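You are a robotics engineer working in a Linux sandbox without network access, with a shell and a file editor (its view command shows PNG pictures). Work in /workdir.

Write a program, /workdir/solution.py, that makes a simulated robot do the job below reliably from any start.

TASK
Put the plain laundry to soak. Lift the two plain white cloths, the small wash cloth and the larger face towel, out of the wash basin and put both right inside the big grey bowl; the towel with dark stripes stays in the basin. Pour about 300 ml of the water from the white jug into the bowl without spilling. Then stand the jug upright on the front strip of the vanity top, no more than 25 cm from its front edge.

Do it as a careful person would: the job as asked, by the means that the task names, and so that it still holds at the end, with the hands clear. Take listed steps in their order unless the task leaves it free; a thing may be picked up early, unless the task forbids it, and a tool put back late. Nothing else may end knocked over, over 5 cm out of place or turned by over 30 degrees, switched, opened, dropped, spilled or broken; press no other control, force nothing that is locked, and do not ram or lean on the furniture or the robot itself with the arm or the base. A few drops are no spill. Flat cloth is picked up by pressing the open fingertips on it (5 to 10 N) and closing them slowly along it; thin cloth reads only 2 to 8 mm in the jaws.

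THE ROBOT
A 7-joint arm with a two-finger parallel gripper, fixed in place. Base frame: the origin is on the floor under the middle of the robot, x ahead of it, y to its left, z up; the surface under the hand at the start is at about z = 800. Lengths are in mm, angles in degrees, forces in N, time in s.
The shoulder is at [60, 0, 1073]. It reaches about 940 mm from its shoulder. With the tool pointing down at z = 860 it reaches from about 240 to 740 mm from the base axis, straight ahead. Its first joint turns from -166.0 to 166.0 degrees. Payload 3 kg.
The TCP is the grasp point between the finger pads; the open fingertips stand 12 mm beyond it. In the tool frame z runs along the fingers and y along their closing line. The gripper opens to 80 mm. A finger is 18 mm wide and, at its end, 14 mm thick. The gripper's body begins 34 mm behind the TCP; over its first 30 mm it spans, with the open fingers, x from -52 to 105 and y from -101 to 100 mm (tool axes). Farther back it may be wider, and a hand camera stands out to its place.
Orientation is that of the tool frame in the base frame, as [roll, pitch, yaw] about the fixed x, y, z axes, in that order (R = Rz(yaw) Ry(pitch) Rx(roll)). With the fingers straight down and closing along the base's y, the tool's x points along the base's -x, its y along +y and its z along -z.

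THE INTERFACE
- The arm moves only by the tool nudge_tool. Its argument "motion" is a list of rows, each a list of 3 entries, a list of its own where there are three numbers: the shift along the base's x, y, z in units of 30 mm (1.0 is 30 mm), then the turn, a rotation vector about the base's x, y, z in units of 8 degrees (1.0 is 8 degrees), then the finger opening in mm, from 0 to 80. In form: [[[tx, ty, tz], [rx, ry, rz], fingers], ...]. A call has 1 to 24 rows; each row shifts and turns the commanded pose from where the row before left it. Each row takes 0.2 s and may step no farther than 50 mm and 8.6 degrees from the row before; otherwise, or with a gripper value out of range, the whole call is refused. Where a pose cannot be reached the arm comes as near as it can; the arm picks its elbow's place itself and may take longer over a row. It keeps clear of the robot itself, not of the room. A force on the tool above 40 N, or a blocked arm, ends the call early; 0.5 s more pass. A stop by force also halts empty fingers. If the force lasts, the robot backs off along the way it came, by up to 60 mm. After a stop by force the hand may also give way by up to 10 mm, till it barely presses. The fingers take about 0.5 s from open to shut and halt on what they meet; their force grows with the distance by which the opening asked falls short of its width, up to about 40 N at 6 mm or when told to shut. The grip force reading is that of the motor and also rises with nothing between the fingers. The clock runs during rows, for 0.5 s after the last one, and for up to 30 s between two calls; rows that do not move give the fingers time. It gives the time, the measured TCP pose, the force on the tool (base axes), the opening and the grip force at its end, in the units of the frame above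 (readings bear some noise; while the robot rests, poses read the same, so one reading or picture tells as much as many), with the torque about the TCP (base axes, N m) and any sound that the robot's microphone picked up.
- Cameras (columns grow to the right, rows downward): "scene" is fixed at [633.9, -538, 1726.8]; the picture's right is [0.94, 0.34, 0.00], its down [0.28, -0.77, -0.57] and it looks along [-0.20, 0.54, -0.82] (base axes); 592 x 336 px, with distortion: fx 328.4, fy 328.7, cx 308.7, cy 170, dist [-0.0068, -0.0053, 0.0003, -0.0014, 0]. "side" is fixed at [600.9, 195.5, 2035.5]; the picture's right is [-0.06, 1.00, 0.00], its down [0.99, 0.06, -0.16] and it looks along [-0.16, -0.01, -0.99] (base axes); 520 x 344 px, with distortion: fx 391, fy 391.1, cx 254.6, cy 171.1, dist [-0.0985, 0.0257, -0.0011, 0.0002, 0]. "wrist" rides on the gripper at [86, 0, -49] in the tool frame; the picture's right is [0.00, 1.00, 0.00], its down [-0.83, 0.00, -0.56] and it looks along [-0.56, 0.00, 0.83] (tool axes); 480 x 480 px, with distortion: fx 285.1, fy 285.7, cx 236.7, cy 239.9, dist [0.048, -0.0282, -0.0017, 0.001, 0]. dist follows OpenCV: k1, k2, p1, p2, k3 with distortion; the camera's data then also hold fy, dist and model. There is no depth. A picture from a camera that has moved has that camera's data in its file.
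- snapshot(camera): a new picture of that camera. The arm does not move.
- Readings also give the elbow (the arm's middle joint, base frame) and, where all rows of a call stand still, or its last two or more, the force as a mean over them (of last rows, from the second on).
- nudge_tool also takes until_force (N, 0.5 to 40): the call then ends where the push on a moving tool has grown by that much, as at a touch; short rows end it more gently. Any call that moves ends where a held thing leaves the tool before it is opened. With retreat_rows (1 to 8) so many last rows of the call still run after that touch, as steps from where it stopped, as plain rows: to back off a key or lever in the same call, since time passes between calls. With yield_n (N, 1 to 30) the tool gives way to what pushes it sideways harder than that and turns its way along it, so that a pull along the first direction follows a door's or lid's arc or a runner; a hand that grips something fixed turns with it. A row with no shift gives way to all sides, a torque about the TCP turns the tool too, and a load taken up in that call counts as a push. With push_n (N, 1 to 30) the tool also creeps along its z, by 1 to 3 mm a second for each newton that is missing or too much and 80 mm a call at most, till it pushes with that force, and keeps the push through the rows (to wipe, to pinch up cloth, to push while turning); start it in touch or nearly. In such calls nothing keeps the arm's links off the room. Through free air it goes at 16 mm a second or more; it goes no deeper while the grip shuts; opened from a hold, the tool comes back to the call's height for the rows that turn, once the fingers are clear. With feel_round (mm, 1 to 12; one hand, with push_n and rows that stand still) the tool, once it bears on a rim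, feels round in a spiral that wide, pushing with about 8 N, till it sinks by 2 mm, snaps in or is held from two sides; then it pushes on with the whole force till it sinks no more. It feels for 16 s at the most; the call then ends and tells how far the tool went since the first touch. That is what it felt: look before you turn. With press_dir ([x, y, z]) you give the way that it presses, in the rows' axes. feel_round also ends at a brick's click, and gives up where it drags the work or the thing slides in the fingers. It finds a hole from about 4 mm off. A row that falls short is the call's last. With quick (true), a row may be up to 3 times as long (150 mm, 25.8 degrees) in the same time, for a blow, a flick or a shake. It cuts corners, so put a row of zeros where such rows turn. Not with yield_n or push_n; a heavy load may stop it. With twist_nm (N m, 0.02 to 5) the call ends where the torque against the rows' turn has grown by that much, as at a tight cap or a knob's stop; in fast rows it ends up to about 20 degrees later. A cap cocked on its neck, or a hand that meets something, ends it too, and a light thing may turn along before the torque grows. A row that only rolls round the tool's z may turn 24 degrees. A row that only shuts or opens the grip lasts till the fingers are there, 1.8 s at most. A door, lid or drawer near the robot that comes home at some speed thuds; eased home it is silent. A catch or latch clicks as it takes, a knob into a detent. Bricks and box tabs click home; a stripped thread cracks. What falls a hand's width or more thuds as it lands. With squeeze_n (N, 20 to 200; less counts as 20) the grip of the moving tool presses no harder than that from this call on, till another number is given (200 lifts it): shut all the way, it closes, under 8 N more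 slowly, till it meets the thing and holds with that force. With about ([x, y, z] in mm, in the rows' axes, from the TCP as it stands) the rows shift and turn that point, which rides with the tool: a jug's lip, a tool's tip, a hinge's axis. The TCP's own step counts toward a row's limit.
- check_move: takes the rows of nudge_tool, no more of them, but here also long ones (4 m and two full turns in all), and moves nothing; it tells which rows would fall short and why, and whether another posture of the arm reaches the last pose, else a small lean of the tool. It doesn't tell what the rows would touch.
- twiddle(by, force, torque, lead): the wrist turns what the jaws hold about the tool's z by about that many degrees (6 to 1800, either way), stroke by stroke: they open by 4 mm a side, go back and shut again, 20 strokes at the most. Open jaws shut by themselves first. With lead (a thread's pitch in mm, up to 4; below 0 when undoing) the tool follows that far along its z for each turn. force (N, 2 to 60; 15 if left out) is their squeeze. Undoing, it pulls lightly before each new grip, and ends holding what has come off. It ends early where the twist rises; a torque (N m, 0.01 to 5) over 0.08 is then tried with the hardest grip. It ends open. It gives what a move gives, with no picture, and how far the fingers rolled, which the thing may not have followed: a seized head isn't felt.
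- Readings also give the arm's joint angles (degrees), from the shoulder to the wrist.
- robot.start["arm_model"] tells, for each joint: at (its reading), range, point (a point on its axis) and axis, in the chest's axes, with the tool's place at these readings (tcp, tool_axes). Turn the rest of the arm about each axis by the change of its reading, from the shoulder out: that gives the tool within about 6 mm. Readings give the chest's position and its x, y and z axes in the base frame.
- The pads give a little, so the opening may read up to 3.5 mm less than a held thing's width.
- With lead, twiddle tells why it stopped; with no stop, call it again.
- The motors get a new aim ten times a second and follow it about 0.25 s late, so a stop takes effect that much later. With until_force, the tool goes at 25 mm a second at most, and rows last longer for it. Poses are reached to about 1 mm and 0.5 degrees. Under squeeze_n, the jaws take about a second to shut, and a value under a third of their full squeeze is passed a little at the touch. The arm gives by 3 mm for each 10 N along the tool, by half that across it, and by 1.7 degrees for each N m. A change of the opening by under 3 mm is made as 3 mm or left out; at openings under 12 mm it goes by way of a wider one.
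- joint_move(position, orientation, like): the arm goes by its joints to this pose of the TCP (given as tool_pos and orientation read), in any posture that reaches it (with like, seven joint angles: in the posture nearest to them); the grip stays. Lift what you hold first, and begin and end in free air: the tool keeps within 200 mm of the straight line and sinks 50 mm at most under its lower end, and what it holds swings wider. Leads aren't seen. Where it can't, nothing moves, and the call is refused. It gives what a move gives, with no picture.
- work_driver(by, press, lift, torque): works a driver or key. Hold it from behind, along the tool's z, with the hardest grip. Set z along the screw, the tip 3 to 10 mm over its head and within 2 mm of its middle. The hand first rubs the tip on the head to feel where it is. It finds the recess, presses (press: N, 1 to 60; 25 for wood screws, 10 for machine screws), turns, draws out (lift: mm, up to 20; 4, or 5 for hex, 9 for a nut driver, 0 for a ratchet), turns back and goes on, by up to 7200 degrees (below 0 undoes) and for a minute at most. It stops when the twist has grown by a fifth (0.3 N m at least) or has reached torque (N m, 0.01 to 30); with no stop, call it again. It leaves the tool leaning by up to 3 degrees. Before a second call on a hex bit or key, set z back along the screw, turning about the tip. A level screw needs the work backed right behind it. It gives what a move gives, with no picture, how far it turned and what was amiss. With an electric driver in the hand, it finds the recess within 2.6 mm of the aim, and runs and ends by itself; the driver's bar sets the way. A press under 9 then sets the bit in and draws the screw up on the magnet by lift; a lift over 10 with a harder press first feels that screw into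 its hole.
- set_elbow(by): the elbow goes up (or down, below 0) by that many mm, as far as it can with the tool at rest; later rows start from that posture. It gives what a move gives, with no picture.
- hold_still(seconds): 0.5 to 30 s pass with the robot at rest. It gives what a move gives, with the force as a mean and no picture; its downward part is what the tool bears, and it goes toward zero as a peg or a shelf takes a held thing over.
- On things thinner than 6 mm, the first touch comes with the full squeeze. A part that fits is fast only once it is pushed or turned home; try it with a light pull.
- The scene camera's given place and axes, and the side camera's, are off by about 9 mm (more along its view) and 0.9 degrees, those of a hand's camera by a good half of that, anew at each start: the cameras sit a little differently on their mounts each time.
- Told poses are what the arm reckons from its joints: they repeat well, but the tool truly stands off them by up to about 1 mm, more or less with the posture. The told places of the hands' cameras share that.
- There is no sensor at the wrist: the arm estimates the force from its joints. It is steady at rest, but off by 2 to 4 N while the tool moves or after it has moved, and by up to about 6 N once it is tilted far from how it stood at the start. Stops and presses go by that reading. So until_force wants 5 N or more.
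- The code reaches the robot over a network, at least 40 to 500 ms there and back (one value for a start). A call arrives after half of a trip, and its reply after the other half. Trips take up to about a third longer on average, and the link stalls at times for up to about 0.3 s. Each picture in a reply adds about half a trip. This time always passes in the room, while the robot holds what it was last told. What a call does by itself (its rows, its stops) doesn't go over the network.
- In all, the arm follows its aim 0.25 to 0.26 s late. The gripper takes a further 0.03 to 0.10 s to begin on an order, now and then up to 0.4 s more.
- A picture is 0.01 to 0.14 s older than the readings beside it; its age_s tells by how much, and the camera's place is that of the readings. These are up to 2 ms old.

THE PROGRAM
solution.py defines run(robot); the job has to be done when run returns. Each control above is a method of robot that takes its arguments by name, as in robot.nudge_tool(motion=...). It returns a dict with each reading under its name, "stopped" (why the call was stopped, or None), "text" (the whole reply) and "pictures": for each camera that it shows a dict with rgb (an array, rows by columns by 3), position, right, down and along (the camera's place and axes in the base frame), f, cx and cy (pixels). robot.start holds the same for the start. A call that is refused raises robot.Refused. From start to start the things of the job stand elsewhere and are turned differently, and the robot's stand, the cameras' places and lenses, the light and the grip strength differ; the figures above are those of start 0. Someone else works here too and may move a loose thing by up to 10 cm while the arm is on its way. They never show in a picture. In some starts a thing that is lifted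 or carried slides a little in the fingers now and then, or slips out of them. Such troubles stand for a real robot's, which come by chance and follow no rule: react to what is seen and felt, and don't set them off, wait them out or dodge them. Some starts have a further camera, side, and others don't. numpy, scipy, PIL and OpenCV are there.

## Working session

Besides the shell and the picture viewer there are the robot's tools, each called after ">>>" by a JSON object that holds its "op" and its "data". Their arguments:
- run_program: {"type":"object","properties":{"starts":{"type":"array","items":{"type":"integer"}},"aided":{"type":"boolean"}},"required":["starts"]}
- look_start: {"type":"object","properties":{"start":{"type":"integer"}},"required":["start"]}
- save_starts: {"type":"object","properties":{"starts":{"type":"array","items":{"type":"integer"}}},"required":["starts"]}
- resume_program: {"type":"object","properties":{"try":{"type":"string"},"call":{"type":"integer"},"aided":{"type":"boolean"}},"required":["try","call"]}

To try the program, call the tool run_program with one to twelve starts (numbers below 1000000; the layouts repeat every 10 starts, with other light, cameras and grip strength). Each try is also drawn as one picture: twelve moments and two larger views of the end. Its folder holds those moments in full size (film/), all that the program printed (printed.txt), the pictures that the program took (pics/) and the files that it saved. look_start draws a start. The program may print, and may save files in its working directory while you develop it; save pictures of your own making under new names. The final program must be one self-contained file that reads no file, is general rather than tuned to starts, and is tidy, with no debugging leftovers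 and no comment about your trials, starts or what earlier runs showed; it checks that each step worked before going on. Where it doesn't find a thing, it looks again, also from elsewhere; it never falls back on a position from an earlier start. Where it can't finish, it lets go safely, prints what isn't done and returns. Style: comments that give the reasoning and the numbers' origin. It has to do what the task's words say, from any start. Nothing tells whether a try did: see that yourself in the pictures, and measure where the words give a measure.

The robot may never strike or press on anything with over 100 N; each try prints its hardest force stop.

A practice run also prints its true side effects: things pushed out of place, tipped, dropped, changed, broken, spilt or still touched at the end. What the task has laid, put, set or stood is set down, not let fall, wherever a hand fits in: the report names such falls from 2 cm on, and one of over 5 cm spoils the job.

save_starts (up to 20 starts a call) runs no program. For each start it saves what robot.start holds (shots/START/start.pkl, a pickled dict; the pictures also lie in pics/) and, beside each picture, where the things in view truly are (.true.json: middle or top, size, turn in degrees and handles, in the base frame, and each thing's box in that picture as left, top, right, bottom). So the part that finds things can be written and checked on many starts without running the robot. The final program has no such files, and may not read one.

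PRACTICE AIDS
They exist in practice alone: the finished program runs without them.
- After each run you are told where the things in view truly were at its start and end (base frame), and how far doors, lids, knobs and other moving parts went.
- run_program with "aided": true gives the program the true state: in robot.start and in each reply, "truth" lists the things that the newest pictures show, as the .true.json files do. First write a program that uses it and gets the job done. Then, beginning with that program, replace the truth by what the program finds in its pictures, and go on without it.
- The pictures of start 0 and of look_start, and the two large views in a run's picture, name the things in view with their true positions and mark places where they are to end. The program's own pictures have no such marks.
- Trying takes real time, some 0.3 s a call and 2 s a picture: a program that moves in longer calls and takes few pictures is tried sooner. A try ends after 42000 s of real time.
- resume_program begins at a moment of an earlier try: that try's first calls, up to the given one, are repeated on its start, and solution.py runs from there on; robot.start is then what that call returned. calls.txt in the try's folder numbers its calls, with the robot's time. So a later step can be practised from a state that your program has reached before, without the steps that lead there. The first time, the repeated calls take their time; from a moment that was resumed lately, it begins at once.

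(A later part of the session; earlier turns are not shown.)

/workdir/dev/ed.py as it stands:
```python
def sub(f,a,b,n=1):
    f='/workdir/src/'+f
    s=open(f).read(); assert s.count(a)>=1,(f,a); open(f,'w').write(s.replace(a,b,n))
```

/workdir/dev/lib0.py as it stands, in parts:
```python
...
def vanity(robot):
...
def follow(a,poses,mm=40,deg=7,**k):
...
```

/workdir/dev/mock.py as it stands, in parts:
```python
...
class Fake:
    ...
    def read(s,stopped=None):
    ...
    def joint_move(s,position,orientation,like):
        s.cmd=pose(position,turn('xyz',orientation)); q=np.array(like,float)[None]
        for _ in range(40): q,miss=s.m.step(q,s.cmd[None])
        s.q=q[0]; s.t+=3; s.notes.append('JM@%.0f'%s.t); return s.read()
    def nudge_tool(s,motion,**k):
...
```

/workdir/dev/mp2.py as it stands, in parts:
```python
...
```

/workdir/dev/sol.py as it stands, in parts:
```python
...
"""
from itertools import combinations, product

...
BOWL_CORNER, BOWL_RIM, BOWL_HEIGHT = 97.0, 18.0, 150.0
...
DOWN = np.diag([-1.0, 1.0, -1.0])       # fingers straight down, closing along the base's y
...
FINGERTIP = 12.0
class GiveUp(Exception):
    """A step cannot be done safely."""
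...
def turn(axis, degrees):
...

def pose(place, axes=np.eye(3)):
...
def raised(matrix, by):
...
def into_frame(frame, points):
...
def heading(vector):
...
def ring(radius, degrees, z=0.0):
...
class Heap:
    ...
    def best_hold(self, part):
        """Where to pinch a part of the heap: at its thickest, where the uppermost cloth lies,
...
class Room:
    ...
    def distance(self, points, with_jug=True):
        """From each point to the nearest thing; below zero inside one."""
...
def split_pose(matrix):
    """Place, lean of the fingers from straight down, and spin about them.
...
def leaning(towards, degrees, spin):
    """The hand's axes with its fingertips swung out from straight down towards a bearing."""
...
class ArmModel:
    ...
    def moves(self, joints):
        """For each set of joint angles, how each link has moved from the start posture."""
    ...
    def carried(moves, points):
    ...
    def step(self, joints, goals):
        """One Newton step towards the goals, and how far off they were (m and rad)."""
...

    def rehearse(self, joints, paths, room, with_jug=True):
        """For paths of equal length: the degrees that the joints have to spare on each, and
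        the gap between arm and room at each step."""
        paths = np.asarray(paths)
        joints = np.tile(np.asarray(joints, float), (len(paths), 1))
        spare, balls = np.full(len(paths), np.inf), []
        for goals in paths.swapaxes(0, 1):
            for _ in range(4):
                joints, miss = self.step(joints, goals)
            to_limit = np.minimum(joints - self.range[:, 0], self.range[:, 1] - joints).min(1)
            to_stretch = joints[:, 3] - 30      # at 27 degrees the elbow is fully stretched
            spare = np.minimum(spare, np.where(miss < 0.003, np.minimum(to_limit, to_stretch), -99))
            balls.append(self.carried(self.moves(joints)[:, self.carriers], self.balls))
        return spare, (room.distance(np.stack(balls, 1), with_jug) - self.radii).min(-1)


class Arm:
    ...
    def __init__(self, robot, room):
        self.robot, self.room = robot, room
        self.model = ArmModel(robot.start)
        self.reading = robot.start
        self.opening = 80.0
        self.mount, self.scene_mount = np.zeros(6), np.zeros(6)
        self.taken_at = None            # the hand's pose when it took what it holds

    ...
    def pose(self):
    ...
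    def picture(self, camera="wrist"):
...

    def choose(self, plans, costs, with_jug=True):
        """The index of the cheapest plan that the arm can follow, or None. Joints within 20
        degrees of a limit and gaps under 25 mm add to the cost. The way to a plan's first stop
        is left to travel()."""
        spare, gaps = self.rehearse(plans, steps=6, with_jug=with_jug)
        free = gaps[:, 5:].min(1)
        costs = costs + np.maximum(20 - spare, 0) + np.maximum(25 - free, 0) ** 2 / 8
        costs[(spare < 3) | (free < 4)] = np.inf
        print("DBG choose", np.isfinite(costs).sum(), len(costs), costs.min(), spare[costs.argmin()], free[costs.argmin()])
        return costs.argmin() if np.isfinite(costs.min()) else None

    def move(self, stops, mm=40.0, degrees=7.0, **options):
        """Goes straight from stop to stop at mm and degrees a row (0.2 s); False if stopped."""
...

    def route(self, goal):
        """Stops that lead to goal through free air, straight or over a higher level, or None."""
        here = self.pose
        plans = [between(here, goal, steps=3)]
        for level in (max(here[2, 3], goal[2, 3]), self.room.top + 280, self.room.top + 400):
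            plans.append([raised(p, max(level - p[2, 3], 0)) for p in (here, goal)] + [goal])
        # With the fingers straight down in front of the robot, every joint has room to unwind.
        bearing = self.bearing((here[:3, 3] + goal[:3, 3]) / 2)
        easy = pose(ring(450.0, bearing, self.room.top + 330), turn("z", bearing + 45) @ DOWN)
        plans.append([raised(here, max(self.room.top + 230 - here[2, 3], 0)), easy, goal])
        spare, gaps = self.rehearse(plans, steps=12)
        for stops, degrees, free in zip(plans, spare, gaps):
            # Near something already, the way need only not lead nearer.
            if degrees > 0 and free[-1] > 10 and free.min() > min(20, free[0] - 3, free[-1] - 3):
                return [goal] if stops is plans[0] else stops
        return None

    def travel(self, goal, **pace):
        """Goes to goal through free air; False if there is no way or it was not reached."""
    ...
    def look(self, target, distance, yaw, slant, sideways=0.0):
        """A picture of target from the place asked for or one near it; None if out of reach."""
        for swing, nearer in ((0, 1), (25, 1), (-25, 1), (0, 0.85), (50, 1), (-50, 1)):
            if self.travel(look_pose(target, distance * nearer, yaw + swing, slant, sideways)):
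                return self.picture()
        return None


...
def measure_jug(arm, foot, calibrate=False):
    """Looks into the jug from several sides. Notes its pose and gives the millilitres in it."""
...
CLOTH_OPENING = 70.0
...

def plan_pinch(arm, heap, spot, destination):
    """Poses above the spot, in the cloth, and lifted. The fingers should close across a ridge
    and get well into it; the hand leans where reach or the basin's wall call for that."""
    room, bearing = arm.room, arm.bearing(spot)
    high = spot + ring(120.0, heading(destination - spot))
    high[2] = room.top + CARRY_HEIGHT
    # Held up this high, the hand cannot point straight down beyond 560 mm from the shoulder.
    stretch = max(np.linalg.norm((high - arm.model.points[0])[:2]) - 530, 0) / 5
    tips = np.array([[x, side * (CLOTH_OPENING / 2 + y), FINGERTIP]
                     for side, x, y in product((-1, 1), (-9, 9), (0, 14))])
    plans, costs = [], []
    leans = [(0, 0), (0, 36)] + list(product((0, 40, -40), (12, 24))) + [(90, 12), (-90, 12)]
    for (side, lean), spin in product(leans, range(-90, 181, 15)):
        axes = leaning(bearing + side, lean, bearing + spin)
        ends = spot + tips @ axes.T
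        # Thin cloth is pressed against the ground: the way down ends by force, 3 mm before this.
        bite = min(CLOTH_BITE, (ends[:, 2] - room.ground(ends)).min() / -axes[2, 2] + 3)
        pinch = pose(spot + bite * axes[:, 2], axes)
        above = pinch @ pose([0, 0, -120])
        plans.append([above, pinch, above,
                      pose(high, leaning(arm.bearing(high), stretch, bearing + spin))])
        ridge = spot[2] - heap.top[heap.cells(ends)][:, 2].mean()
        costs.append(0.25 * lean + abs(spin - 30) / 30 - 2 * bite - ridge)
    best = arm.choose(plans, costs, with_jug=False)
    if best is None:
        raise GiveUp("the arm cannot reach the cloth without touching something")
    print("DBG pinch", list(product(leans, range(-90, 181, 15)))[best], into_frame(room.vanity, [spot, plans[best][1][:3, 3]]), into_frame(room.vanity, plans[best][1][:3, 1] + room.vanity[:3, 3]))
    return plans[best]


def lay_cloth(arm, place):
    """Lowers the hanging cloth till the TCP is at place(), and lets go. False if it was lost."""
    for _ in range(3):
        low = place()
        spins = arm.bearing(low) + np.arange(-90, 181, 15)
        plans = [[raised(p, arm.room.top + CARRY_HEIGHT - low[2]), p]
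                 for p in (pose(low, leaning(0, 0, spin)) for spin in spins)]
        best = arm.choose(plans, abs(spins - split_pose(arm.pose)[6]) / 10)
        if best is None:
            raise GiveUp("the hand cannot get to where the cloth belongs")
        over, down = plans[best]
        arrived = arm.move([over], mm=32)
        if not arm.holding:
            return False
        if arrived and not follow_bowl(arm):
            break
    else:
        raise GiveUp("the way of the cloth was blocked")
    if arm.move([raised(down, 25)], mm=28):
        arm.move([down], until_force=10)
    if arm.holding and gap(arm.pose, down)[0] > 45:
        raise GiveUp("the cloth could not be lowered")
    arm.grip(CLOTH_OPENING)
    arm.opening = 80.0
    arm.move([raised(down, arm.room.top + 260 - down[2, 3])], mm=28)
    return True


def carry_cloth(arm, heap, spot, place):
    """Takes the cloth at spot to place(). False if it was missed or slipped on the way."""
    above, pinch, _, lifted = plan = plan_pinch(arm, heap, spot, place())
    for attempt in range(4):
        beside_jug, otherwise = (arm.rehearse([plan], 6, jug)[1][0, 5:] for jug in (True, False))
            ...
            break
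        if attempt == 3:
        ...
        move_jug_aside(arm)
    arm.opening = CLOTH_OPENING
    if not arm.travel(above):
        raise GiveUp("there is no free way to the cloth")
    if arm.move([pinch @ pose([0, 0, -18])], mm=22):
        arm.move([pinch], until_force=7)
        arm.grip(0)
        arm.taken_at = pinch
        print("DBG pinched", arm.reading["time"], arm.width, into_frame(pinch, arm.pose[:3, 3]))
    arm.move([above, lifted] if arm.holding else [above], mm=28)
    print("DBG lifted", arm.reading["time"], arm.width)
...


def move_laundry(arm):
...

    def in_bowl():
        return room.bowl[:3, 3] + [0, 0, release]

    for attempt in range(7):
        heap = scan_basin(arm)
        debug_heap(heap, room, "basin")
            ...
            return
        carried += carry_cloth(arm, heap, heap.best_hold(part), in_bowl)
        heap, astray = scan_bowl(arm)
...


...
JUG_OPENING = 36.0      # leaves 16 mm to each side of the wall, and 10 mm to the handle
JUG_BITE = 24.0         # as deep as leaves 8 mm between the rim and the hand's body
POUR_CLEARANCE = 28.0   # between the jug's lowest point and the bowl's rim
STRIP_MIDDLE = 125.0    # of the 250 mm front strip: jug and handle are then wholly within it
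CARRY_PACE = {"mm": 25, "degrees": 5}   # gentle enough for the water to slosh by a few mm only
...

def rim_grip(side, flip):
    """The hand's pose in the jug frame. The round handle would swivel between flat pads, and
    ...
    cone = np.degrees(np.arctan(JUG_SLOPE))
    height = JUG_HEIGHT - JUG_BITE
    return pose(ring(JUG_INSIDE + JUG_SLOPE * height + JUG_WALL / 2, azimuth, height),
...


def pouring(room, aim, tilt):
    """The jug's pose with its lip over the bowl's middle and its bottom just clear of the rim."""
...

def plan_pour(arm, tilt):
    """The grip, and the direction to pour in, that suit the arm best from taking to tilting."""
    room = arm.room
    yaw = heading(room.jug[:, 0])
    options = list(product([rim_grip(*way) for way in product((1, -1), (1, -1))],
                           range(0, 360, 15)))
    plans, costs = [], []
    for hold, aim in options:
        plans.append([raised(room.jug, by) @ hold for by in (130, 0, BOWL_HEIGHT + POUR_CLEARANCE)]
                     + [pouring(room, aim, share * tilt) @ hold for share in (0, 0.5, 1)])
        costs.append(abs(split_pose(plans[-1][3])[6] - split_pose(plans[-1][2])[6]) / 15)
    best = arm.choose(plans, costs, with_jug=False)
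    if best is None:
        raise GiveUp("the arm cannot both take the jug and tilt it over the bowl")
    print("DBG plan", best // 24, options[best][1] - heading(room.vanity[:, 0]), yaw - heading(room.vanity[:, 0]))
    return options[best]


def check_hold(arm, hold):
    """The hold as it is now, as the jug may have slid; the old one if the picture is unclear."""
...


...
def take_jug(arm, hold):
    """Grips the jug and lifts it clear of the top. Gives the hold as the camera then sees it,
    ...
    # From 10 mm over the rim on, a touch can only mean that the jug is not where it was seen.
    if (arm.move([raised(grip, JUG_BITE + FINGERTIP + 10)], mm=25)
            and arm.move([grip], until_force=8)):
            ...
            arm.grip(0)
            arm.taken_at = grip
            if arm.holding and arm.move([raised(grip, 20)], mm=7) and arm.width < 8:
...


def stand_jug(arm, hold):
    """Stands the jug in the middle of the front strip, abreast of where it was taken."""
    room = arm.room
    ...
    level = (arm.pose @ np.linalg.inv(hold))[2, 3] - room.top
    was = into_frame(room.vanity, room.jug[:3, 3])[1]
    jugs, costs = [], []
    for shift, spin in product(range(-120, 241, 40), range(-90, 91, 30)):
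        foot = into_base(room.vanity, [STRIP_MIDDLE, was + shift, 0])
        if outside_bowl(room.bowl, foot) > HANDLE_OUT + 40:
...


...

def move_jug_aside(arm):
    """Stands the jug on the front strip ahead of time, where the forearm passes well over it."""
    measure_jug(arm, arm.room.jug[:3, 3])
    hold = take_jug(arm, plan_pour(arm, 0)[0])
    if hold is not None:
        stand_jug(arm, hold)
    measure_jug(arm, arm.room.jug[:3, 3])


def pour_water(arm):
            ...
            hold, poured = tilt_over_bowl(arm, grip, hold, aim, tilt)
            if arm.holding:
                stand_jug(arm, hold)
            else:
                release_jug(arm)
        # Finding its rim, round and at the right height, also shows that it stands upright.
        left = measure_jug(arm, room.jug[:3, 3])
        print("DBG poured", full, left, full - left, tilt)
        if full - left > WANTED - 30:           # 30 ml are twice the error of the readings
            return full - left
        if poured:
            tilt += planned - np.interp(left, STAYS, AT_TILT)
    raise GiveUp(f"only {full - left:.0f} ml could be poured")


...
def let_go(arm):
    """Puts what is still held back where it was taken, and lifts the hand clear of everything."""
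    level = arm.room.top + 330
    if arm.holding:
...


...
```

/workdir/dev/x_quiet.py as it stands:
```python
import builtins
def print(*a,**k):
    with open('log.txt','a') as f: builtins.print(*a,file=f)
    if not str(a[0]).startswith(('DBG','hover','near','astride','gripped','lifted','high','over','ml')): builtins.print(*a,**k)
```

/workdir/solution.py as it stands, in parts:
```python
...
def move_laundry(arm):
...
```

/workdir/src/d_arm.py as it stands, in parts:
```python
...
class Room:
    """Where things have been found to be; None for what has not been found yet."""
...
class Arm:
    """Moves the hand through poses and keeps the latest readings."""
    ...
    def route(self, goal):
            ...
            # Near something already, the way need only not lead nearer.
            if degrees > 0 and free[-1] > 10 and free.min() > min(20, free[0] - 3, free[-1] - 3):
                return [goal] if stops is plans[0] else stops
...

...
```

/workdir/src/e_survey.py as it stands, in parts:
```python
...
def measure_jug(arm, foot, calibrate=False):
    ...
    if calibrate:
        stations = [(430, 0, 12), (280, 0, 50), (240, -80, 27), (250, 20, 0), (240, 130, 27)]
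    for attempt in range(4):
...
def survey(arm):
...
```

```bash
cd /workdir && python - <<'E'
import sys; sys.path.insert(0,'dev')
from ed import sub
sub('d_arm.py','''    def rehearse(self, joints, paths, room, with_jug=True):''','''    def gaps(self, joints, room, with_jug=True):
        """The gap between arm and room for each set of joint angles."""
        balls = self.carried(self.moves(joints)[:, self.carriers], self.balls)
        return (room.distance(balls, with_jug) - self.radii).min(-1)

    def rehearse(self, joints, paths, room, with_jug=True):''')
sub('d_arm.py','spare, balls = np.full(len(paths), np.inf), []','spare, gaps = np.full(len(paths), np.inf), []')
sub('d_arm.py','''            balls.append(self.carried(self.moves(joints)[:, self.carriers], self.balls))
        return spare, (room.distance(np.stack(balls, 1), with_jug) - self.radii).min(-1)
''','''            gaps.append(self.gaps(joints, room, with_jug))
        return spare, np.transpose(gaps)
''')
sub('d_arm.py','''                return self.picture()
        return None
''','''                view = self.picture()
                self.unwind()
                return view
        return None

    def unwind(self):
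        """Going to and fro slowly winds joints 1 and 3 against each other, till one meets its
        limit. This takes the posture with the same hand pose and the elbow upright again."""
        joints = easy = np.array([self.reading["joint angles"]], float)
        if abs(joints[0, 2]) < 30:
            return
        for keep in [0.7] * 40 + [1] * 3:
            easy, _ = self.model.step(easy * [1, 1, keep, 1, 1, 1, 1], self.pose[None])
        if self.model.gaps(np.linspace(joints[0], easy[0], 12), self.room).min() > 60:
            with suppress(self.robot.Refused):      # then it is tried again at the next look
                self.reading = self.robot.joint_move(
                    position=self.reading["tool_pos"], orientation=self.reading["orientation"],
                    like=easy[0].tolist())
                print("DBG unwind", joints[0], easy[0], self.reading["joint angles"])
''')
sub('a_head.py','from itertools','from contextlib import suppress\nfrom itertools')
sub('d_arm.py','''        self.taken_at = None            # the hand's pose when it took what it holds''','''        self.way_back = None            # stops that lead to where the held thing was taken''')
sub('d_arm.py','''        """The index of the cheapest plan that the arm can follow, or None. Joints''','''        """The index of the cheapest plan that the arm can follow, or None. Joints''')
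sub('d_arm.py','''    def choose(self, plans, costs, with_jug=True):
        """The index of the cheapest plan that the arm can follow, or None. Joints within 20
        degrees of a limit and gaps under 25 mm add to the cost. The way to a plan's first stop
        is left to travel()."""
        spare, gaps = self.rehearse(plans, steps=6, with_jug=with_jug)
        free = gaps[:, 5:].min(1)
        costs = costs + np.maximum(20 - spare, 0) + np.maximum(25 - free, 0) ** 2 / 8
        costs[(spare < 3) | (free < 4)] = np.inf
        print("DBG choose", np.isfinite(costs).sum(), len(costs), costs.min(), spare[costs.argmin()], free[costs.argmin()])
        return costs.argmin() if np.isfinite(costs.min()) else None
''','''    def rate(self, plans, costs, with_jug=True):
        """Adds to the plans' costs for joints within 20 degrees of a limit and gaps under 25 mm;
        infinite for what the arm cannot follow. The way to the first stop is left to travel()."""
        spare, gaps = self.rehearse(plans, steps=6, with_jug=with_jug)
        free = gaps[:, 5:].min(1)
        costs = costs + np.maximum(20 - spare, 0) + np.maximum(25 - free, 0) ** 2 / 8
        costs[(spare < 3) | (free < 4)] = np.inf
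        print("DBG rate", np.isfinite(costs).sum(), len(costs), costs.min(), spare[costs.argmin()], free[costs.argmin()])
        return costs

    def choose(self, plans, costs, purpose, with_jug=True):
        """The index of the best plan."""
        costs = self.rate(plans, costs, with_jug)
        if np.isinf(costs.min()):
            raise GiveUp(f"the arm finds no free way to {purpose}")
        return costs.argmin()
''')
s=open('src/f_laundry.py').read()
s=s.replace('''    """Poses above the spot, in the cloth, and lifted. The''','''    """Poses high up, above the spot, and in the cloth. The''')
s=s.replace('''        above = pinch @ pose([0, 0, -120])
        plans.append([above, pinch, above,
                      pose(high, leaning(arm.bearing(high), stretch, bearing + spin))])
''','''        plans.append([pose(high, leaning(arm.bearing(high), stretch, bearing + spin)),
                      pinch @ pose([0, 0, -120]), pinch])
''')
a=s.index('    best = arm.choose(plans, costs, with_jug=False)'); b=s.index('    print("DBG pinch"')
s=s[:a]+'''    if arm.rate(plans, costs).min() > arm.rate(plans, costs, with_jug=False).min() + 12:
        move_jug_aside(arm, spot)
    best = arm.choose(plans, costs, "reach the cloth")
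'''+s[b:]
s=s.replace('plans[best][1][:3, 3]]','plans[best][2][:3, 3]]')
s=s.replace('''        best = arm.choose(plans, abs(spins - split_pose(arm.pose)[6]) / 10)
        if best is None:
            raise GiveUp("the hand cannot get to where the cloth belongs")
        over, down = plans[best]
''','''        over, down = plans[arm.choose(plans, abs(spins - split_pose(arm.pose)[6]) / 10,
                                      "lay the cloth down")]
''')
a=s.index('    above, pinch, _, lifted = plan'); b=s.index('    arm.opening = CLOTH_OPENING\n    if not')
s=s[:a]+'    high, above, pinch = plan_pinch(arm, heap, spot)\n'+s[b:]
s=s.replace('arm.travel(above)','arm.travel(high)').replace('''    if arm.move([pinch @ pose([0, 0, -18])], mm=22):''','''    if arm.move([above, pinch @ pose([0, 0, -22])], mm=32):''')
s=s.replace('arm.taken_at = pinch','arm.way_back = [high, above, pinch]').replace('[above, lifted] if','[above, high] if')
s=s.replace('def plan_pinch(arm, heap, spot, destination):','def plan_pinch(arm, heap, spot):').replace('heading(destination - spot)','heading(room.bowl[:3, 3] - spot)')
s=s.replace('''def lay_cloth(arm, place):
    """Lowers the hanging cloth till the TCP is at place(), and lets go. False if it was lost."""''','''def lay_cloth(arm, height):
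    """Lowers the hanging cloth into the bowl's middle till the TCP is that high over its bottom,
    and lets go. False if the cloth was lost on the way."""''').replace('low = place()','low = arm.room.bowl[:3, 3] + [0, 0, height]')
s=s.replace('''def carry_cloth(arm, heap, spot, place):
    """Takes the cloth at spot to place().''','''def carry_cloth(arm, heap, spot, height):
    """Takes the cloth at spot into the bowl.''').replace('lay_cloth(arm, place)','lay_cloth(arm, height)')
s=s.replace('''
    def in_bowl():
        return room.bowl[:3, 3] + [0, 0, release]

''','').replace('heap.best_hold(part), in_bowl)','heap.best_hold(part), release)')
open('src/f_laundry.py','w').write(s)

s=open('src/g_water.py').read()
s=s.replace('''JUG_BITE = 24.0         # as deep as leaves 8 mm between the rim and the hand's body
''','''JUG_BITES = 24.0, 14.0  # 24 leaves 8 mm from rim to hand; 14 lets the hand overhang the bowl
''').replace('def rim_grip(side, flip):','def rim_grip(bite, side, flip):').replace('JUG_HEIGHT - JUG_BITE','JUG_HEIGHT - bite').replace('JUG_BITE + FINGERTIP','max(JUG_BITES) + FINGERTIP')
a=s.index('def plan_pour'); b=s.index('def check_hold')
s=s[:a]+'''def plan_pour(arm, tilt):
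    """The grip, and the direction to pour in, that suit the arm best from taking to tilting."""
    room = arm.room
    options, plans, costs = [], [], []
    for bite, side, flip, aim in product(JUG_BITES, (1, -1), (1, -1), range(0, 360, 20)):
        grip = rim_grip(bite, side, flip)
        taking = [raised(room.jug, by) @ grip for by in (130, 0, BOWL_HEIGHT + POUR_CLEARANCE)]
        tilting = [pouring(room, aim, share * tilt) @ grip for share in (0, 0.5, 1)]
        options.append((grip, aim))
        plans.append(taking + tilting)
        costs.append(abs(split_pose(tilting[0])[6] - split_pose(taking[0])[6]) / 15 - 2 * bite)
    best = arm.choose(plans, costs, "take the jug and tilt it over the bowl", with_jug=False)
    print("DBG plan", best // 18, options[best][1] - heading(room.vanity[:, 0]), heading(room.jug[:, 0]) - heading(room.vanity[:, 0]))
    return options[best]


'''+s[b:]
s=s.replace('arm.taken_at = grip','arm.way_back = [raised(grip, by) for by in (200, 25, -5)]')
s=s.replace('''def stand_jug(arm, hold):
    """Stands the jug in the middle of the front strip, abreast of where it was taken."""''','''def stand_jug(arm, hold, abreast):
    """Stands the jug in the middle of the front strip, as nearly abreast of a place as it can."""''')
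s=s.replace('was = into_frame(room.vanity, room.jug[:3, 3])[1]','along = into_frame(room.vanity, abreast)[1]').replace('was + shift','along + shift')
s=s.replace('''costs,
                      with_jug=False)
    if best is None:
        raise GiveUp("the arm reaches no free place on the front strip")
''','''costs,
                      "stand the jug on the front strip", with_jug=False)
''')
s=s.replace('''def move_jug_aside(arm):
    """Stands the jug on the front strip ahead of time, where the forearm passes well over it."""
    measure_jug(arm, arm.room.jug[:3, 3])
    hold = take_jug(arm, plan_pour(arm, 0)[0])
    if hold is not None:
        stand_jug(arm, hold)
    measure_jug(arm, arm.room.jug[:3, 3])
''','''def move_jug_aside(arm, spot):
    """Clears the forearm's way to a spot in the basin: 180 mm along the front strip, on the side
    away from the bowl, is wider than half the forearm and the jug with its handle."""
    room = arm.room
    side = np.sign((spot - room.bowl[:3, 3]) @ room.vanity[:3, 1])
    for _ in range(3):
        hold = take_jug(arm, plan_pour(arm, 0)[0])
        if hold is not None:
            stand_jug(arm, hold, spot + 180 * side * room.vanity[:3, 1])
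        measure_jug(arm, room.jug[:3, 3])
        if hold is not None:
            return
''').replace('''                stand_jug(arm, hold)
''','''                stand_jug(arm, hold, room.jug[:3, 3])
''')
open('src/g_water.py','w').write(s)
s=open('src/h_run.py').read()
a=s.index('    level = arm.room.top + 330'); b=s.index('def run')
s=s[:a]+'''    if arm.holding:
        high, above, down = arm.way_back
        upright = pose([*arm.pose[:2, 3], max(arm.pose[2, 3], high[2, 3])], high[:3, :3])
        if arm.move([upright, high, above], **CARRY_PACE):
            arm.move([down], until_force=8)
        else:                           # blocked: set it down on whatever is underneath
            arm.move([raised(arm.pose, arm.room.top - arm.pose[2, 3])], until_force=8)
        arm.grip(JUG_OPENING)
        arm.move([arm.pose @ pose([0, 0, -90])], mm=20)
    arm.travel(arm.at_ease(arm.bearing(arm.pose[:, 3])))


'''+s[b:]
open('src/h_run.py','w').write(s)
sub('d_arm.py','''        # With the fingers straight down in front of the robot, every joint has room to unwind.
        bearing = self.bearing((here[:3, 3] + goal[:3, 3]) / 2)
        easy = pose(ring(450.0, bearing, self.room.top + 330), turn("z", bearing + 45) @ DOWN)
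        plans.append([raised(here, max(self.room.top + 230 - here[2, 3], 0)), easy, goal])
''','''        plans.append([raised(here, max(self.room.top + 230 - here[2, 3], 0)),
                      self.at_ease(self.bearing((here + goal)[:, 3] / 2)), goal])
''')
sub('d_arm.py','''    def route(self, goal):''','''    def at_ease(self, bearing):
        """A pose high over the top at which every joint is near the middle of its range."""
        return pose(ring(450.0, bearing, self.room.top + 330), leaning(0, 0, bearing + 45))

    def route(self, goal):''')
E
cat src/*.py dev/x_dbg.py > dev/sol.py; time python dev/mock.py 0 48
```

```text
True 0 yaw 14 sh [-265. -390.  263.] jug [202.  95.   0.] 38 t 199 gap 10@149 spare 22 (2, 45) ['nolook[430, 12]@6', 'JM@24', 'JM@67', 'JM@124'] 
True 1 yaw 1 sh [-190. -364.  282.] jug [111. -47.   0.] 118 t 194 gap 10@146 spare 5 (4, 13) ['JM@9', 'JM@123'] 
True 2 yaw -25 sh [-262. -196.  265.] jug [164.  41.   0.] -112 t 191 gap 10@146 spare 12 (4, 17) ['JM@7', 'JM@15'] 
True 3 yaw -43 sh [-269. -200.  275.] jug [84. 43.  0.] 221 t 197 gap 10@151 spare 3 (4, 17) ['JM@7', 'JM@16'] 
True 4 yaw 46 sh [-239. -156.  265.] jug [165. -61.   0.] 109 t 221 gap 10@92 spare 2 (4, 9) ['JM@31', 'JM@70', 'JM@82', 'JM@143'] 
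True 5 yaw 32 sh [-206. -271.  269.] jug [ 65. -59.   0.] -33 t 198 gap 10@153 spare 7 (4, 10) ['JM@19', 'JM@70', 'JM@86'] 
True 6 yaw 4 sh [-257. -308.  270.] jug [234.  13.   0.] 63 t 222 gap 10@173 spare 23 (4, 204) ['JM@26', 'JM@90', 'JM@147'] 
True 7 yaw 13 sh [-196. -206.  268.] jug [204.  61.   0.] -12 t 194 gap 10@148 spare 11 (4, 16) ['JM@6', 'JM@13', 'JM@129'] 
True 8 yaw -18 sh [-186. -320.  279.] jug [212. -57.   0.] -22 t 229 gap 10@183 spare 10 (4, 10) ['JM@22', 'JM@158'] 
True 9 yaw 39 sh [-263. -249.  279.] jug [185.  95.   0.] 130 t 202 gap 10@149 spare 24 (4, 17) ['JM@7', 'JM@16', 'JM@131'] 
True 10 yaw 47 sh [-272. -193.  266.] jug [ 148. -131.    0.] 68 t 225 gap 10@177 spare 3 (4, 9) ['JM@30', 'JM@69', 'JM@110', 'JM@147'] 
True 11 yaw -39 sh [-240. -250.  264.] jug [ 78. 105.   0.] 44 t 198 gap 10@146 spare 10 (4, 11) ['JM@76'] 
True 12 yaw -26 sh [-191. -353.  267.] jug [ 118. -103.    0.] 61 t 213 gap 10@148 spare 3 (4, 11) ['JM@121', 'JM@212'] 
True 13 yaw 38 sh [-201. -197.  268.] jug [ 69. 104.   0.] 41 t 199 gap 10@148 spare 1 (4, 12) ['JM@8', 'JM@128'] 
48 of 48 mean t 206.2395833333319 spare<1: 2
real	4m28.237s
user	7m46.045s
sys	0m0.393s
```

```bash
cd /workdir && sed -i "s/; s.notes.append('JM@%.0f'%s.t)//" dev/mock.py && python - <<'E'
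import sys; sys.path.insert(0,'dev')
from ed import sub
sub('e_survey.py','(280, 0, 50)','(280, -45, 50)')
sub('d_arm.py','if degrees > 0 and','if degrees > 2 and')
E
cat > dev/x_laundry.py <<'E'
def run(robot):
    import traceback
    room = Room(); arm = Arm(robot, room)
    t=time.time()
    try:
        survey(arm)
        move_laundry(arm)
    except Exception as e:
        print('DBG',traceback.format_exc()); print('FAILED',repr(e))
    print('done',arm.reading['time'],round(time.time()-t))
E
cat src/*.py dev/x_dbg.py dev/x_quiet.py dev/x_laundry.py > solution.py
```

```text
(no output)
```

>>> {"op": "run_program", "data": {"starts": [10,12,17,19]}}

```text
start 10: the program ran to its end; ended at 183 s after 92 calls; force stops 0; side effects: none; picture: runs/010_start10/film.png
truly, at the start (base frame, mm): small wash cloth middle [757.0, 257.0, 721.0], its own corners [[728.0, 151.0, 764.0], [799.0, 206.0, 728.0], [744.0, 366.0, 700.0], [779.0, 371.0, 698.0]], 26% lying open; soaking bowl middle [438.0, -58.0, 880.0], turned -89.0 degrees; white face towel middle [745.0, 305.0, 727.0], its own corners [[851.0, 358.0, 762.0], [753.0, 374.0, 711.0], [608.0, 283.0, 724.0], [623.0, 344.0, 716.0]], 21% lying open; white jug middle [416.0, 364.0, 877.0], turned -131.0 degrees; front strip of the vanity top top [383.0, 191.0, 805.0], turned -89.0 degrees
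truly, at the end (base frame, mm): small wash cloth middle [435.0, -101.0, 853.0], its own corners [[427.0, -85.0, 844.0], [496.0, -125.0, 812.0], [394.0, -26.0, 882.0], [500.0, -33.0, 853.0]], 20% lying open; soaking bowl middle [438.0, -58.0, 880.0], turned -89.0 degrees; white face towel middle [440.0, -54.0, 833.0], its own corners [[458.0, -85.0, 812.0], [417.0, -36.0, 811.0], [356.0, -70.0, 812.0], [407.0, -84.0, 811.0]], 14% lying open; white jug middle [416.0, 364.0, 877.0], turned -131.0 degrees; dryer cord middle [714.0, 741.0, 1120.0]; hair dryer middle [701.0, 735.0, 1206.0], turned -89.0 degrees; tap lever middle [905.0, 407.0, 962.0], turned to -0.0 degrees (shut 0.0, open 25.0); dryer plug middle [569.0, 781.0, 1256.0], turned 1.0 degrees; striped hand towel middle [702.0, 430.0, 712.0], its own corners [[821.0, 433.0, 722.0], [805.0, 387.0, 709.0], [790.0, 502.0, 716.0], [706.0, 486.0, 726.0]], 18% lying open; tap swivel middle [935.0, 389.0, 937.0], turned to 31.0 degrees (shut -45.0, open 45.0)
truly, parts that move: tap lever turns from 0 (shut) to 25 (open) degrees: -0 at the start, -0 to -0 on the way, -0 at the end; tap swivel turns from -45 (shut) to 45 (open) degrees: 31 at the start, 31 to 31 on the way, 31 at the end
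done 182.7 1460

start 12: the program ran to its end; ended at 145 s after 89 calls; force stops 0; side effects: hand towel was pushed out of place; picture: runs/010_start12/film.png
truly, at the start (base frame, mm): small wash cloth middle [852.0, 84.0, 724.0], its own corners [[814.0, -19.0, 767.0], [890.0, 29.0, 732.0], [849.0, 194.0, 704.0], [884.0, 195.0, 702.0]], 26% lying open; soaking bowl middle [507.0, -203.0, 884.0], turned -94.0 degrees; white face towel middle [845.0, 133.0, 731.0], its own corners [[955.0, 176.0, 766.0], [859.0, 201.0, 715.0], [707.0, 122.0, 728.0], [726.0, 182.0, 720.0]], 21% lying open; white jug middle [527.0, 242.0, 881.0], turned 90.0 degrees; front strip of the vanity top top [475.0, 50.0, 809.0], turned -94.0 degrees
truly, at the end (base frame, mm): small wash cloth middle [510.0, -212.0, 834.0], its own corners [[517.0, -238.0, 814.0], [542.0, -242.0, 827.0], [476.0, -171.0, 816.0], [510.0, -184.0, 814.0]], 14% lying open; soaking bowl middle [507.0, -203.0, 884.0], turned -94.0 degrees; white face towel middle [509.0, -199.0, 844.0], its own corners [[545.0, -212.0, 830.0], [508.0, -143.0, 819.0], [405.0, -211.0, 816.0], [463.0, -231.0, 824.0]], 17% lying open; white jug middle [527.0, 242.0, 881.0], turned 90.0 degrees; front strip of the vanity top top [475.0, 50.0, 809.0], turned -94.0 degrees; dryer switch middle [805.0, 546.0, 1194.0], slid to -0.0 (shut 0.0, open 12.0); dryer cord middle [851.0, 570.0, 1124.0]; hair dryer middle [838.0, 564.0, 1209.0], turned -94.0 degrees; tap lever middle [1013.0, 220.0, 966.0], turned to -0.0 degrees (shut 0.0, open 25.0); tap swivel middle [1041.0, 200.0, 940.0], turned to 31.0 degrees (shut -45.0, open 45.0); hand wash bottle middle [1078.0, 459.0, 948.0], turned -80.0 degrees
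truly, parts that move: dryer switch slides from 0 (shut) to 12 (open) mm: -0 at the start, -0 to -0 on the way, -0 at the end; tap lever turns from 0 (shut) to 25 (open) degrees: -0 at the start, -0 to -0 on the way, -0 at the end; tap swivel turns from -45 (shut) to 45 (open) degrees: 31 at the start, 31 to 31 on the way, 31 at the end
FAILED GiveUp('no stripes')
done 145.1 1675

start 17: the program ran to its end; ended at 203 s after 108 calls; force stops 0; side effects: hand towel was pushed out of place; picture: runs/010_start17/film.png
truly, at the start (base frame, mm): small wash cloth middle [393.0, 704.0, 722.0], its own corners [[456.0, 614.0, 765.0], [460.0, 704.0, 730.0], [301.0, 763.0, 702.0], [320.0, 793.0, 700.0]], 26% lying open; soaking bowl middle [434.0, 257.0, 882.0], turned -39.0 degrees; white face towel middle [349.0, 726.0, 729.0], its own corners [[376.0, 841.0, 764.0], [301.0, 776.0, 713.0], [279.0, 606.0, 726.0], [241.0, 656.0, 718.0]], 21% lying open; white jug middle [160.0, 538.0, 879.0], turned 153.0 degrees; front strip of the vanity top top [207.0, 374.0, 807.0], turned -39.0 degrees
truly, at the end (base frame, mm): small wash cloth middle [452.0, 251.0, 833.0], its own corners [[449.0, 236.0, 812.0], [487.0, 281.0, 823.0], [395.0, 248.0, 816.0], [436.0, 298.0, 814.0]], 14% lying open; soaking bowl middle [434.0, 257.0, 882.0], turned -39.0 degrees; white face towel middle [409.0, 264.0, 838.0], its own corners [[478.0, 283.0, 813.0], [369.0, 262.0, 813.0], [354.0, 285.0, 817.0], [405.0, 196.0, 813.0]], 18% lying open; white jug middle [-19.0, 544.0, 879.0], turned 153.0 degrees; front strip of the vanity top top [207.0, 374.0, 807.0], turned -39.0 degrees; dryer cord middle [-8.0, 979.0, 1122.0]; hair dryer middle [-11.0, 964.0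, 1207.0], turned -39.0 degrees; tap lever middle [372.0, 914.0, 964.0], turned to -0.0 degrees (shut 0.0, open 25.0); tap swivel middle [405.0, 926.0, 939.0], turned to 31.0 degrees (shut -45.0, open 45.0); hand wash bottle middle [212.0, 1103.0, 946.0], turned -25.0 degrees
truly, parts that move: tap lever turns from 0 (shut) to 25 (open) degrees: -0 at the start, -0 to -0 on the way, -0 at the end; tap swivel turns from -45 (shut) to 45 (open) degrees: 31 at the start, 31 to 31 on the way, 31 at the end
FAILED GiveUp('no stripes')
done 202.8 1988

start 19: the program ran to its end; ended at 144 s after 89 calls; force stops 0; side effects: none; picture: runs/010_start19/film.png
truly, at the start (base frame, mm): small wash cloth middle [564.0, -539.0, 711.0], its own corners [[463.0, -583.0, 754.0], [551.0, -604.0, 719.0], [641.0, -461.0, 691.0], [667.0, -485.0, 689.0]], 26% lying open; soaking bowl middle [118.0, -489.0, 871.0], turned -140.0 degrees; white face towel middle [595.0, -500.0, 718.0], its own corners [[702.0, -550.0, 753.0], [653.0, -463.0, 702.0], [491.0, -408.0, 715.0], [548.0, -381.0, 707.0]], 21% lying open; white jug middle [361.0, -190.0, 868.0], turned 31.0 degrees; front strip of the vanity top top [278.0, -290.0, 796.0], turned -140.0 degrees; patterned pull-over jacket middle [589.0, -626.0, 1388.0], its own corners (two of the hem, then the upper outer ends) [[761.0, -474.0, 1061.0], [396.0, -768.0, 1060.0], [382.0, -778.0, 1637.0], [796.0, -488.0, 1631.0]], the middle of its top edge [593.0, -632.0, 1762.0], 12% lying open
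truly, at the end (base frame, mm): small wash cloth middle [103.0, -499.0, 850.0], its own corners [[103.0, -491.0, 825.0], [102.0, -529.0, 833.0], [152.0, -445.0, 866.0], [155.0, -530.0, 809.0]], 18% lying open; soaking bowl middle [118.0, -489.0, 871.0], turned -140.0 degrees; white face towel middle [116.0, -453.0, 823.0], its own corners [[120.0, -502.0, 801.0], [133.0, -399.0, 803.0], [121.0, -397.0, 810.0], [68.0, -527.0, 802.0]], 16% lying open; white jug middle [361.0, -190.0, 868.0], turned 31.0 degrees; front strip of the vanity top top [278.0, -290.0, 796.0], turned -140.0 degrees; dryer cord middle [914.0, -202.0, 1111.0]; hair dryer middle [900.0, -196.0, 1196.0], turned -140.0 degrees; tap lever middle [774.0, -561.0, 953.0], turned to -0.0 degrees (shut 0.0, open 25.0); dryer plug middle [854.0, -64.0, 1247.0], turned -50.0 degrees; striped hand towel middle [664.0, -388.0, 702.0], its own corners [[741.0, -480.0, 712.0], [696.0, -496.0, 701.0], [776.0, -412.0, 707.0], [710.0, -356.0, 717.0]], 18% lying open; tap swivel middle [779.0, -595.0, 927.0], turned to 31.0 degrees (shut -45.0, open 45.0); hand wash pump middle [985.0, -438.0, 1065.0], slid to -0.0 (shut 0.0, open 11.0); hand wash bottle middle [992.0, -443.0, 935.0], turned -126.0 degrees
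truly, parts that move: tap lever turns from 0 (shut) to 25 (open) degrees: -0 at the start, -0 to -0 on the way, -0 at the end; tap swivel turns from -45 (shut) to 45 (open) degrees: 31 at the start, 31 to 31 on the way, 31 at the end; hand wash pump slides from 0 (shut) to 11 (open) mm: -0 at the start, -0 to -0 on the way, -0 at the end
done 144.1 1282
```

```bash
cd /workdir; for s in 10 12 17 19; do echo "== $s"; grep -A1 "DBG pinch " runs/010_start$s/log.txt | grep -v "^--" | paste -sd' ' | sed 's/  */ /g; s/DBG pinch/\n/g' | tail -n +2; grep "DBG far\|pinched\|DBG lifted\|bowl heap\|stripes\|DBG stop\|unwind" runs/010_start$s/log.txt | sed -E 's/DBG //; s/(\.[0-9]{2})[0-9]+/\1/g; s/  */ /g; s/stopped in row//' | cut -c1-60 | paste -sd'|'; done; python dev/mp2.py 215 1560 runs/010_start10/heap{1,3,5}_basin.png runs/010_start12/heap{1,3,5}_basin.png runs/010_start17/heap3_basin.png runs/010_start19/heap5_basin.png
```

```text
== 10
 ((-40, 12), -15) [[ 483. -111. -53.38] [ 488.52 -112.86 -80.77]] [-0.1 0.99 -0.09] 
 ((-40, 12), 15) [[ 468. -141. -37.85] [ 473.45 -143.04 -65.24]] [-0.55 0.82 -0.17]
unwind [ 45.8 -34.7 -34.8 109.8 -12.1 117.1 21.2] [ -5.04 -2|unwind [ 10.8 -2.3 34.9 82.9 7.8 105.6 46.8] [ 46.79 -1.89 0|unwind [ 8.3 -1.4 37.1 123.8 -5.8 52.6 -127.8] [ 45.5 -1.15 |stripes 0.30 0.03|far 282.42 area 71334.0 vol 2334.25|stop 68.7  1: the force on the tool changed by as much as wa|pinched 71.0 21.8 [-0.06 0.2 -6.75]|lifted 76.0 20.8|unwind [ 20.9 -25.2 -32.7 106.5 -0.3 115.3 -0.8] [-22.2 -19.|bowl heap 39294.0 2147.23 163.36 True|unwind [ 7.7 -9.5 34.8 104.3 4.4 98.2 -4.2] [ 45.77 -7.69 0.|stripes 0.31 0.02|far 268.01 area 50094.0 vol 1756.17|pinched 137.3 23.0 [-0.57 0.58 -1.74]|lifted 142.1 22.4|bowl heap 32175.0 1836.39 169.81 True|stripes 0.23 0.02|far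 190.28 area 39609.0 vol 1295.25
== 12
 ((0, 12), 15) [[ 489. -111. -56.02] [ 494.7 -109.8 -83.41]] [-0.45 0.89 -0.05] 
 ((90, 12), 165) [[372. 60. -66.89] [369.43 65.03 -93.45]] [ 0.2 -0.96 -0.2 ]
unwind [ -5.5 -4. 30.3 126.5 -4.4 52.3 -128.7] [ 25.05 -3.44|stripes 0.22 0.04|far 280.36 area 67005.0 vol 2274.39|stop 48.1  1: the force on the tool changed by as much as wa|pinched 50.1 19.0 [ -0.61 0.65 -13.13]|lifted 54.5 17.9|stop 62.8  1: the force on the tool changed by as much as wa|bowl heap 48348.0 3062.35 168.81 True|stripes 0.19 0.02|far 217.33 area 40302.0 vol 1446.12|stop 102.7  1: the force on the tool changed by as much as w|pinched 104.1 14.6 [ 0.22 0.64 -20.36]|lifted 108.8 14.0|bowl heap 47511.0 4643.22 188.42 True|stripes 0.0 0.0| raise GiveUp("no stripes")|<run_path>.GiveUp: no stripes|FAILED GiveUp('no stripes')
== 17
 ((-40, 12), 0) [[ 486. -117. -53.38] [ 491.28 -119.45 -80.76]] [-0.25 0.96 -0.13] 
 ((0, 0), 150) [[372. 24. -67.97] [372. 24. -95.97]] [-0.03 -1. 0. ]
stripes 0.35 0.07|far 284.69 area 68598.0 vol 2523.92|stop 66.2  1: the force on the tool changed by as much as wa|stop 88.6  1: the force on the tool changed by as much as wa|pinched 90.7 19.4 [-0.13 1.51 -9.52]|lifted 95.5 18.7|stop 105.4  1: the force on the tool changed by as much as w|bowl heap 38934.0 2734.16 176.40 True|stripes 0.32 0.05|far 215.75 area 40266.0 vol 1397.29|stop 153.8  1: the force on the tool changed by as much as w|pinched 156.0 19.4 [ 1.2 -0.83 -19.34]|lifted 160.8 18.4|unwind [ 9.2 2.7 31.8 80. 0.9 117.7 7.2] [ 39.79 2.32 0.04 7|bowl heap 33930.0 3232.23 200.98 True|stripes 0.0 0.0| raise GiveUp("no stripes")|<run_path>.GiveUp: no stripes|FAILED GiveUp('no stripes')
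== 19
 ((-40, 12), 15) [[ 486. -114. -52.79] [ 490.77 -117.34 -80.18]] [-0.33 0.93 -0.17] 
 ((-40, 24), 30) [[ 507. -135. -73.07] [ 511.72 -138.53 -86.32]] [-0.48 0.79 -0.38]
unwind [-78.9 -48.2 40.3 153.3 37.3 74.8 52.5] [-34.31 -36.8|stripes 0.25 0.05|far 280.28 area 67410.0 vol 2418.98|stop 51.0  1: the force on the tool changed by as much as wa|pinched 53.0 17.4 [ 0.1 1.24 -11.32]|lifted 57.4 16.8|unwind [-44.2 -12.1 -33.5 95.6 -4.7 113.2 5.9] [-82.82 -9.75|bowl heap 61542.0 2550.97 175.24 True|stripes 0.28 0.05|far 283.93 area 51282.0 vol 1690.32|stop 104.0  1: the force on the tool changed by as much as w|pinched 107.5 12.4 [ 0.27 0.41 -8.08]|lifted 112.0 12.0|bowl heap 53217.0 3050.71 202.68 True|stripes 0.26 0.06|far 228.00 area 39276.0 vol 1408.66
```

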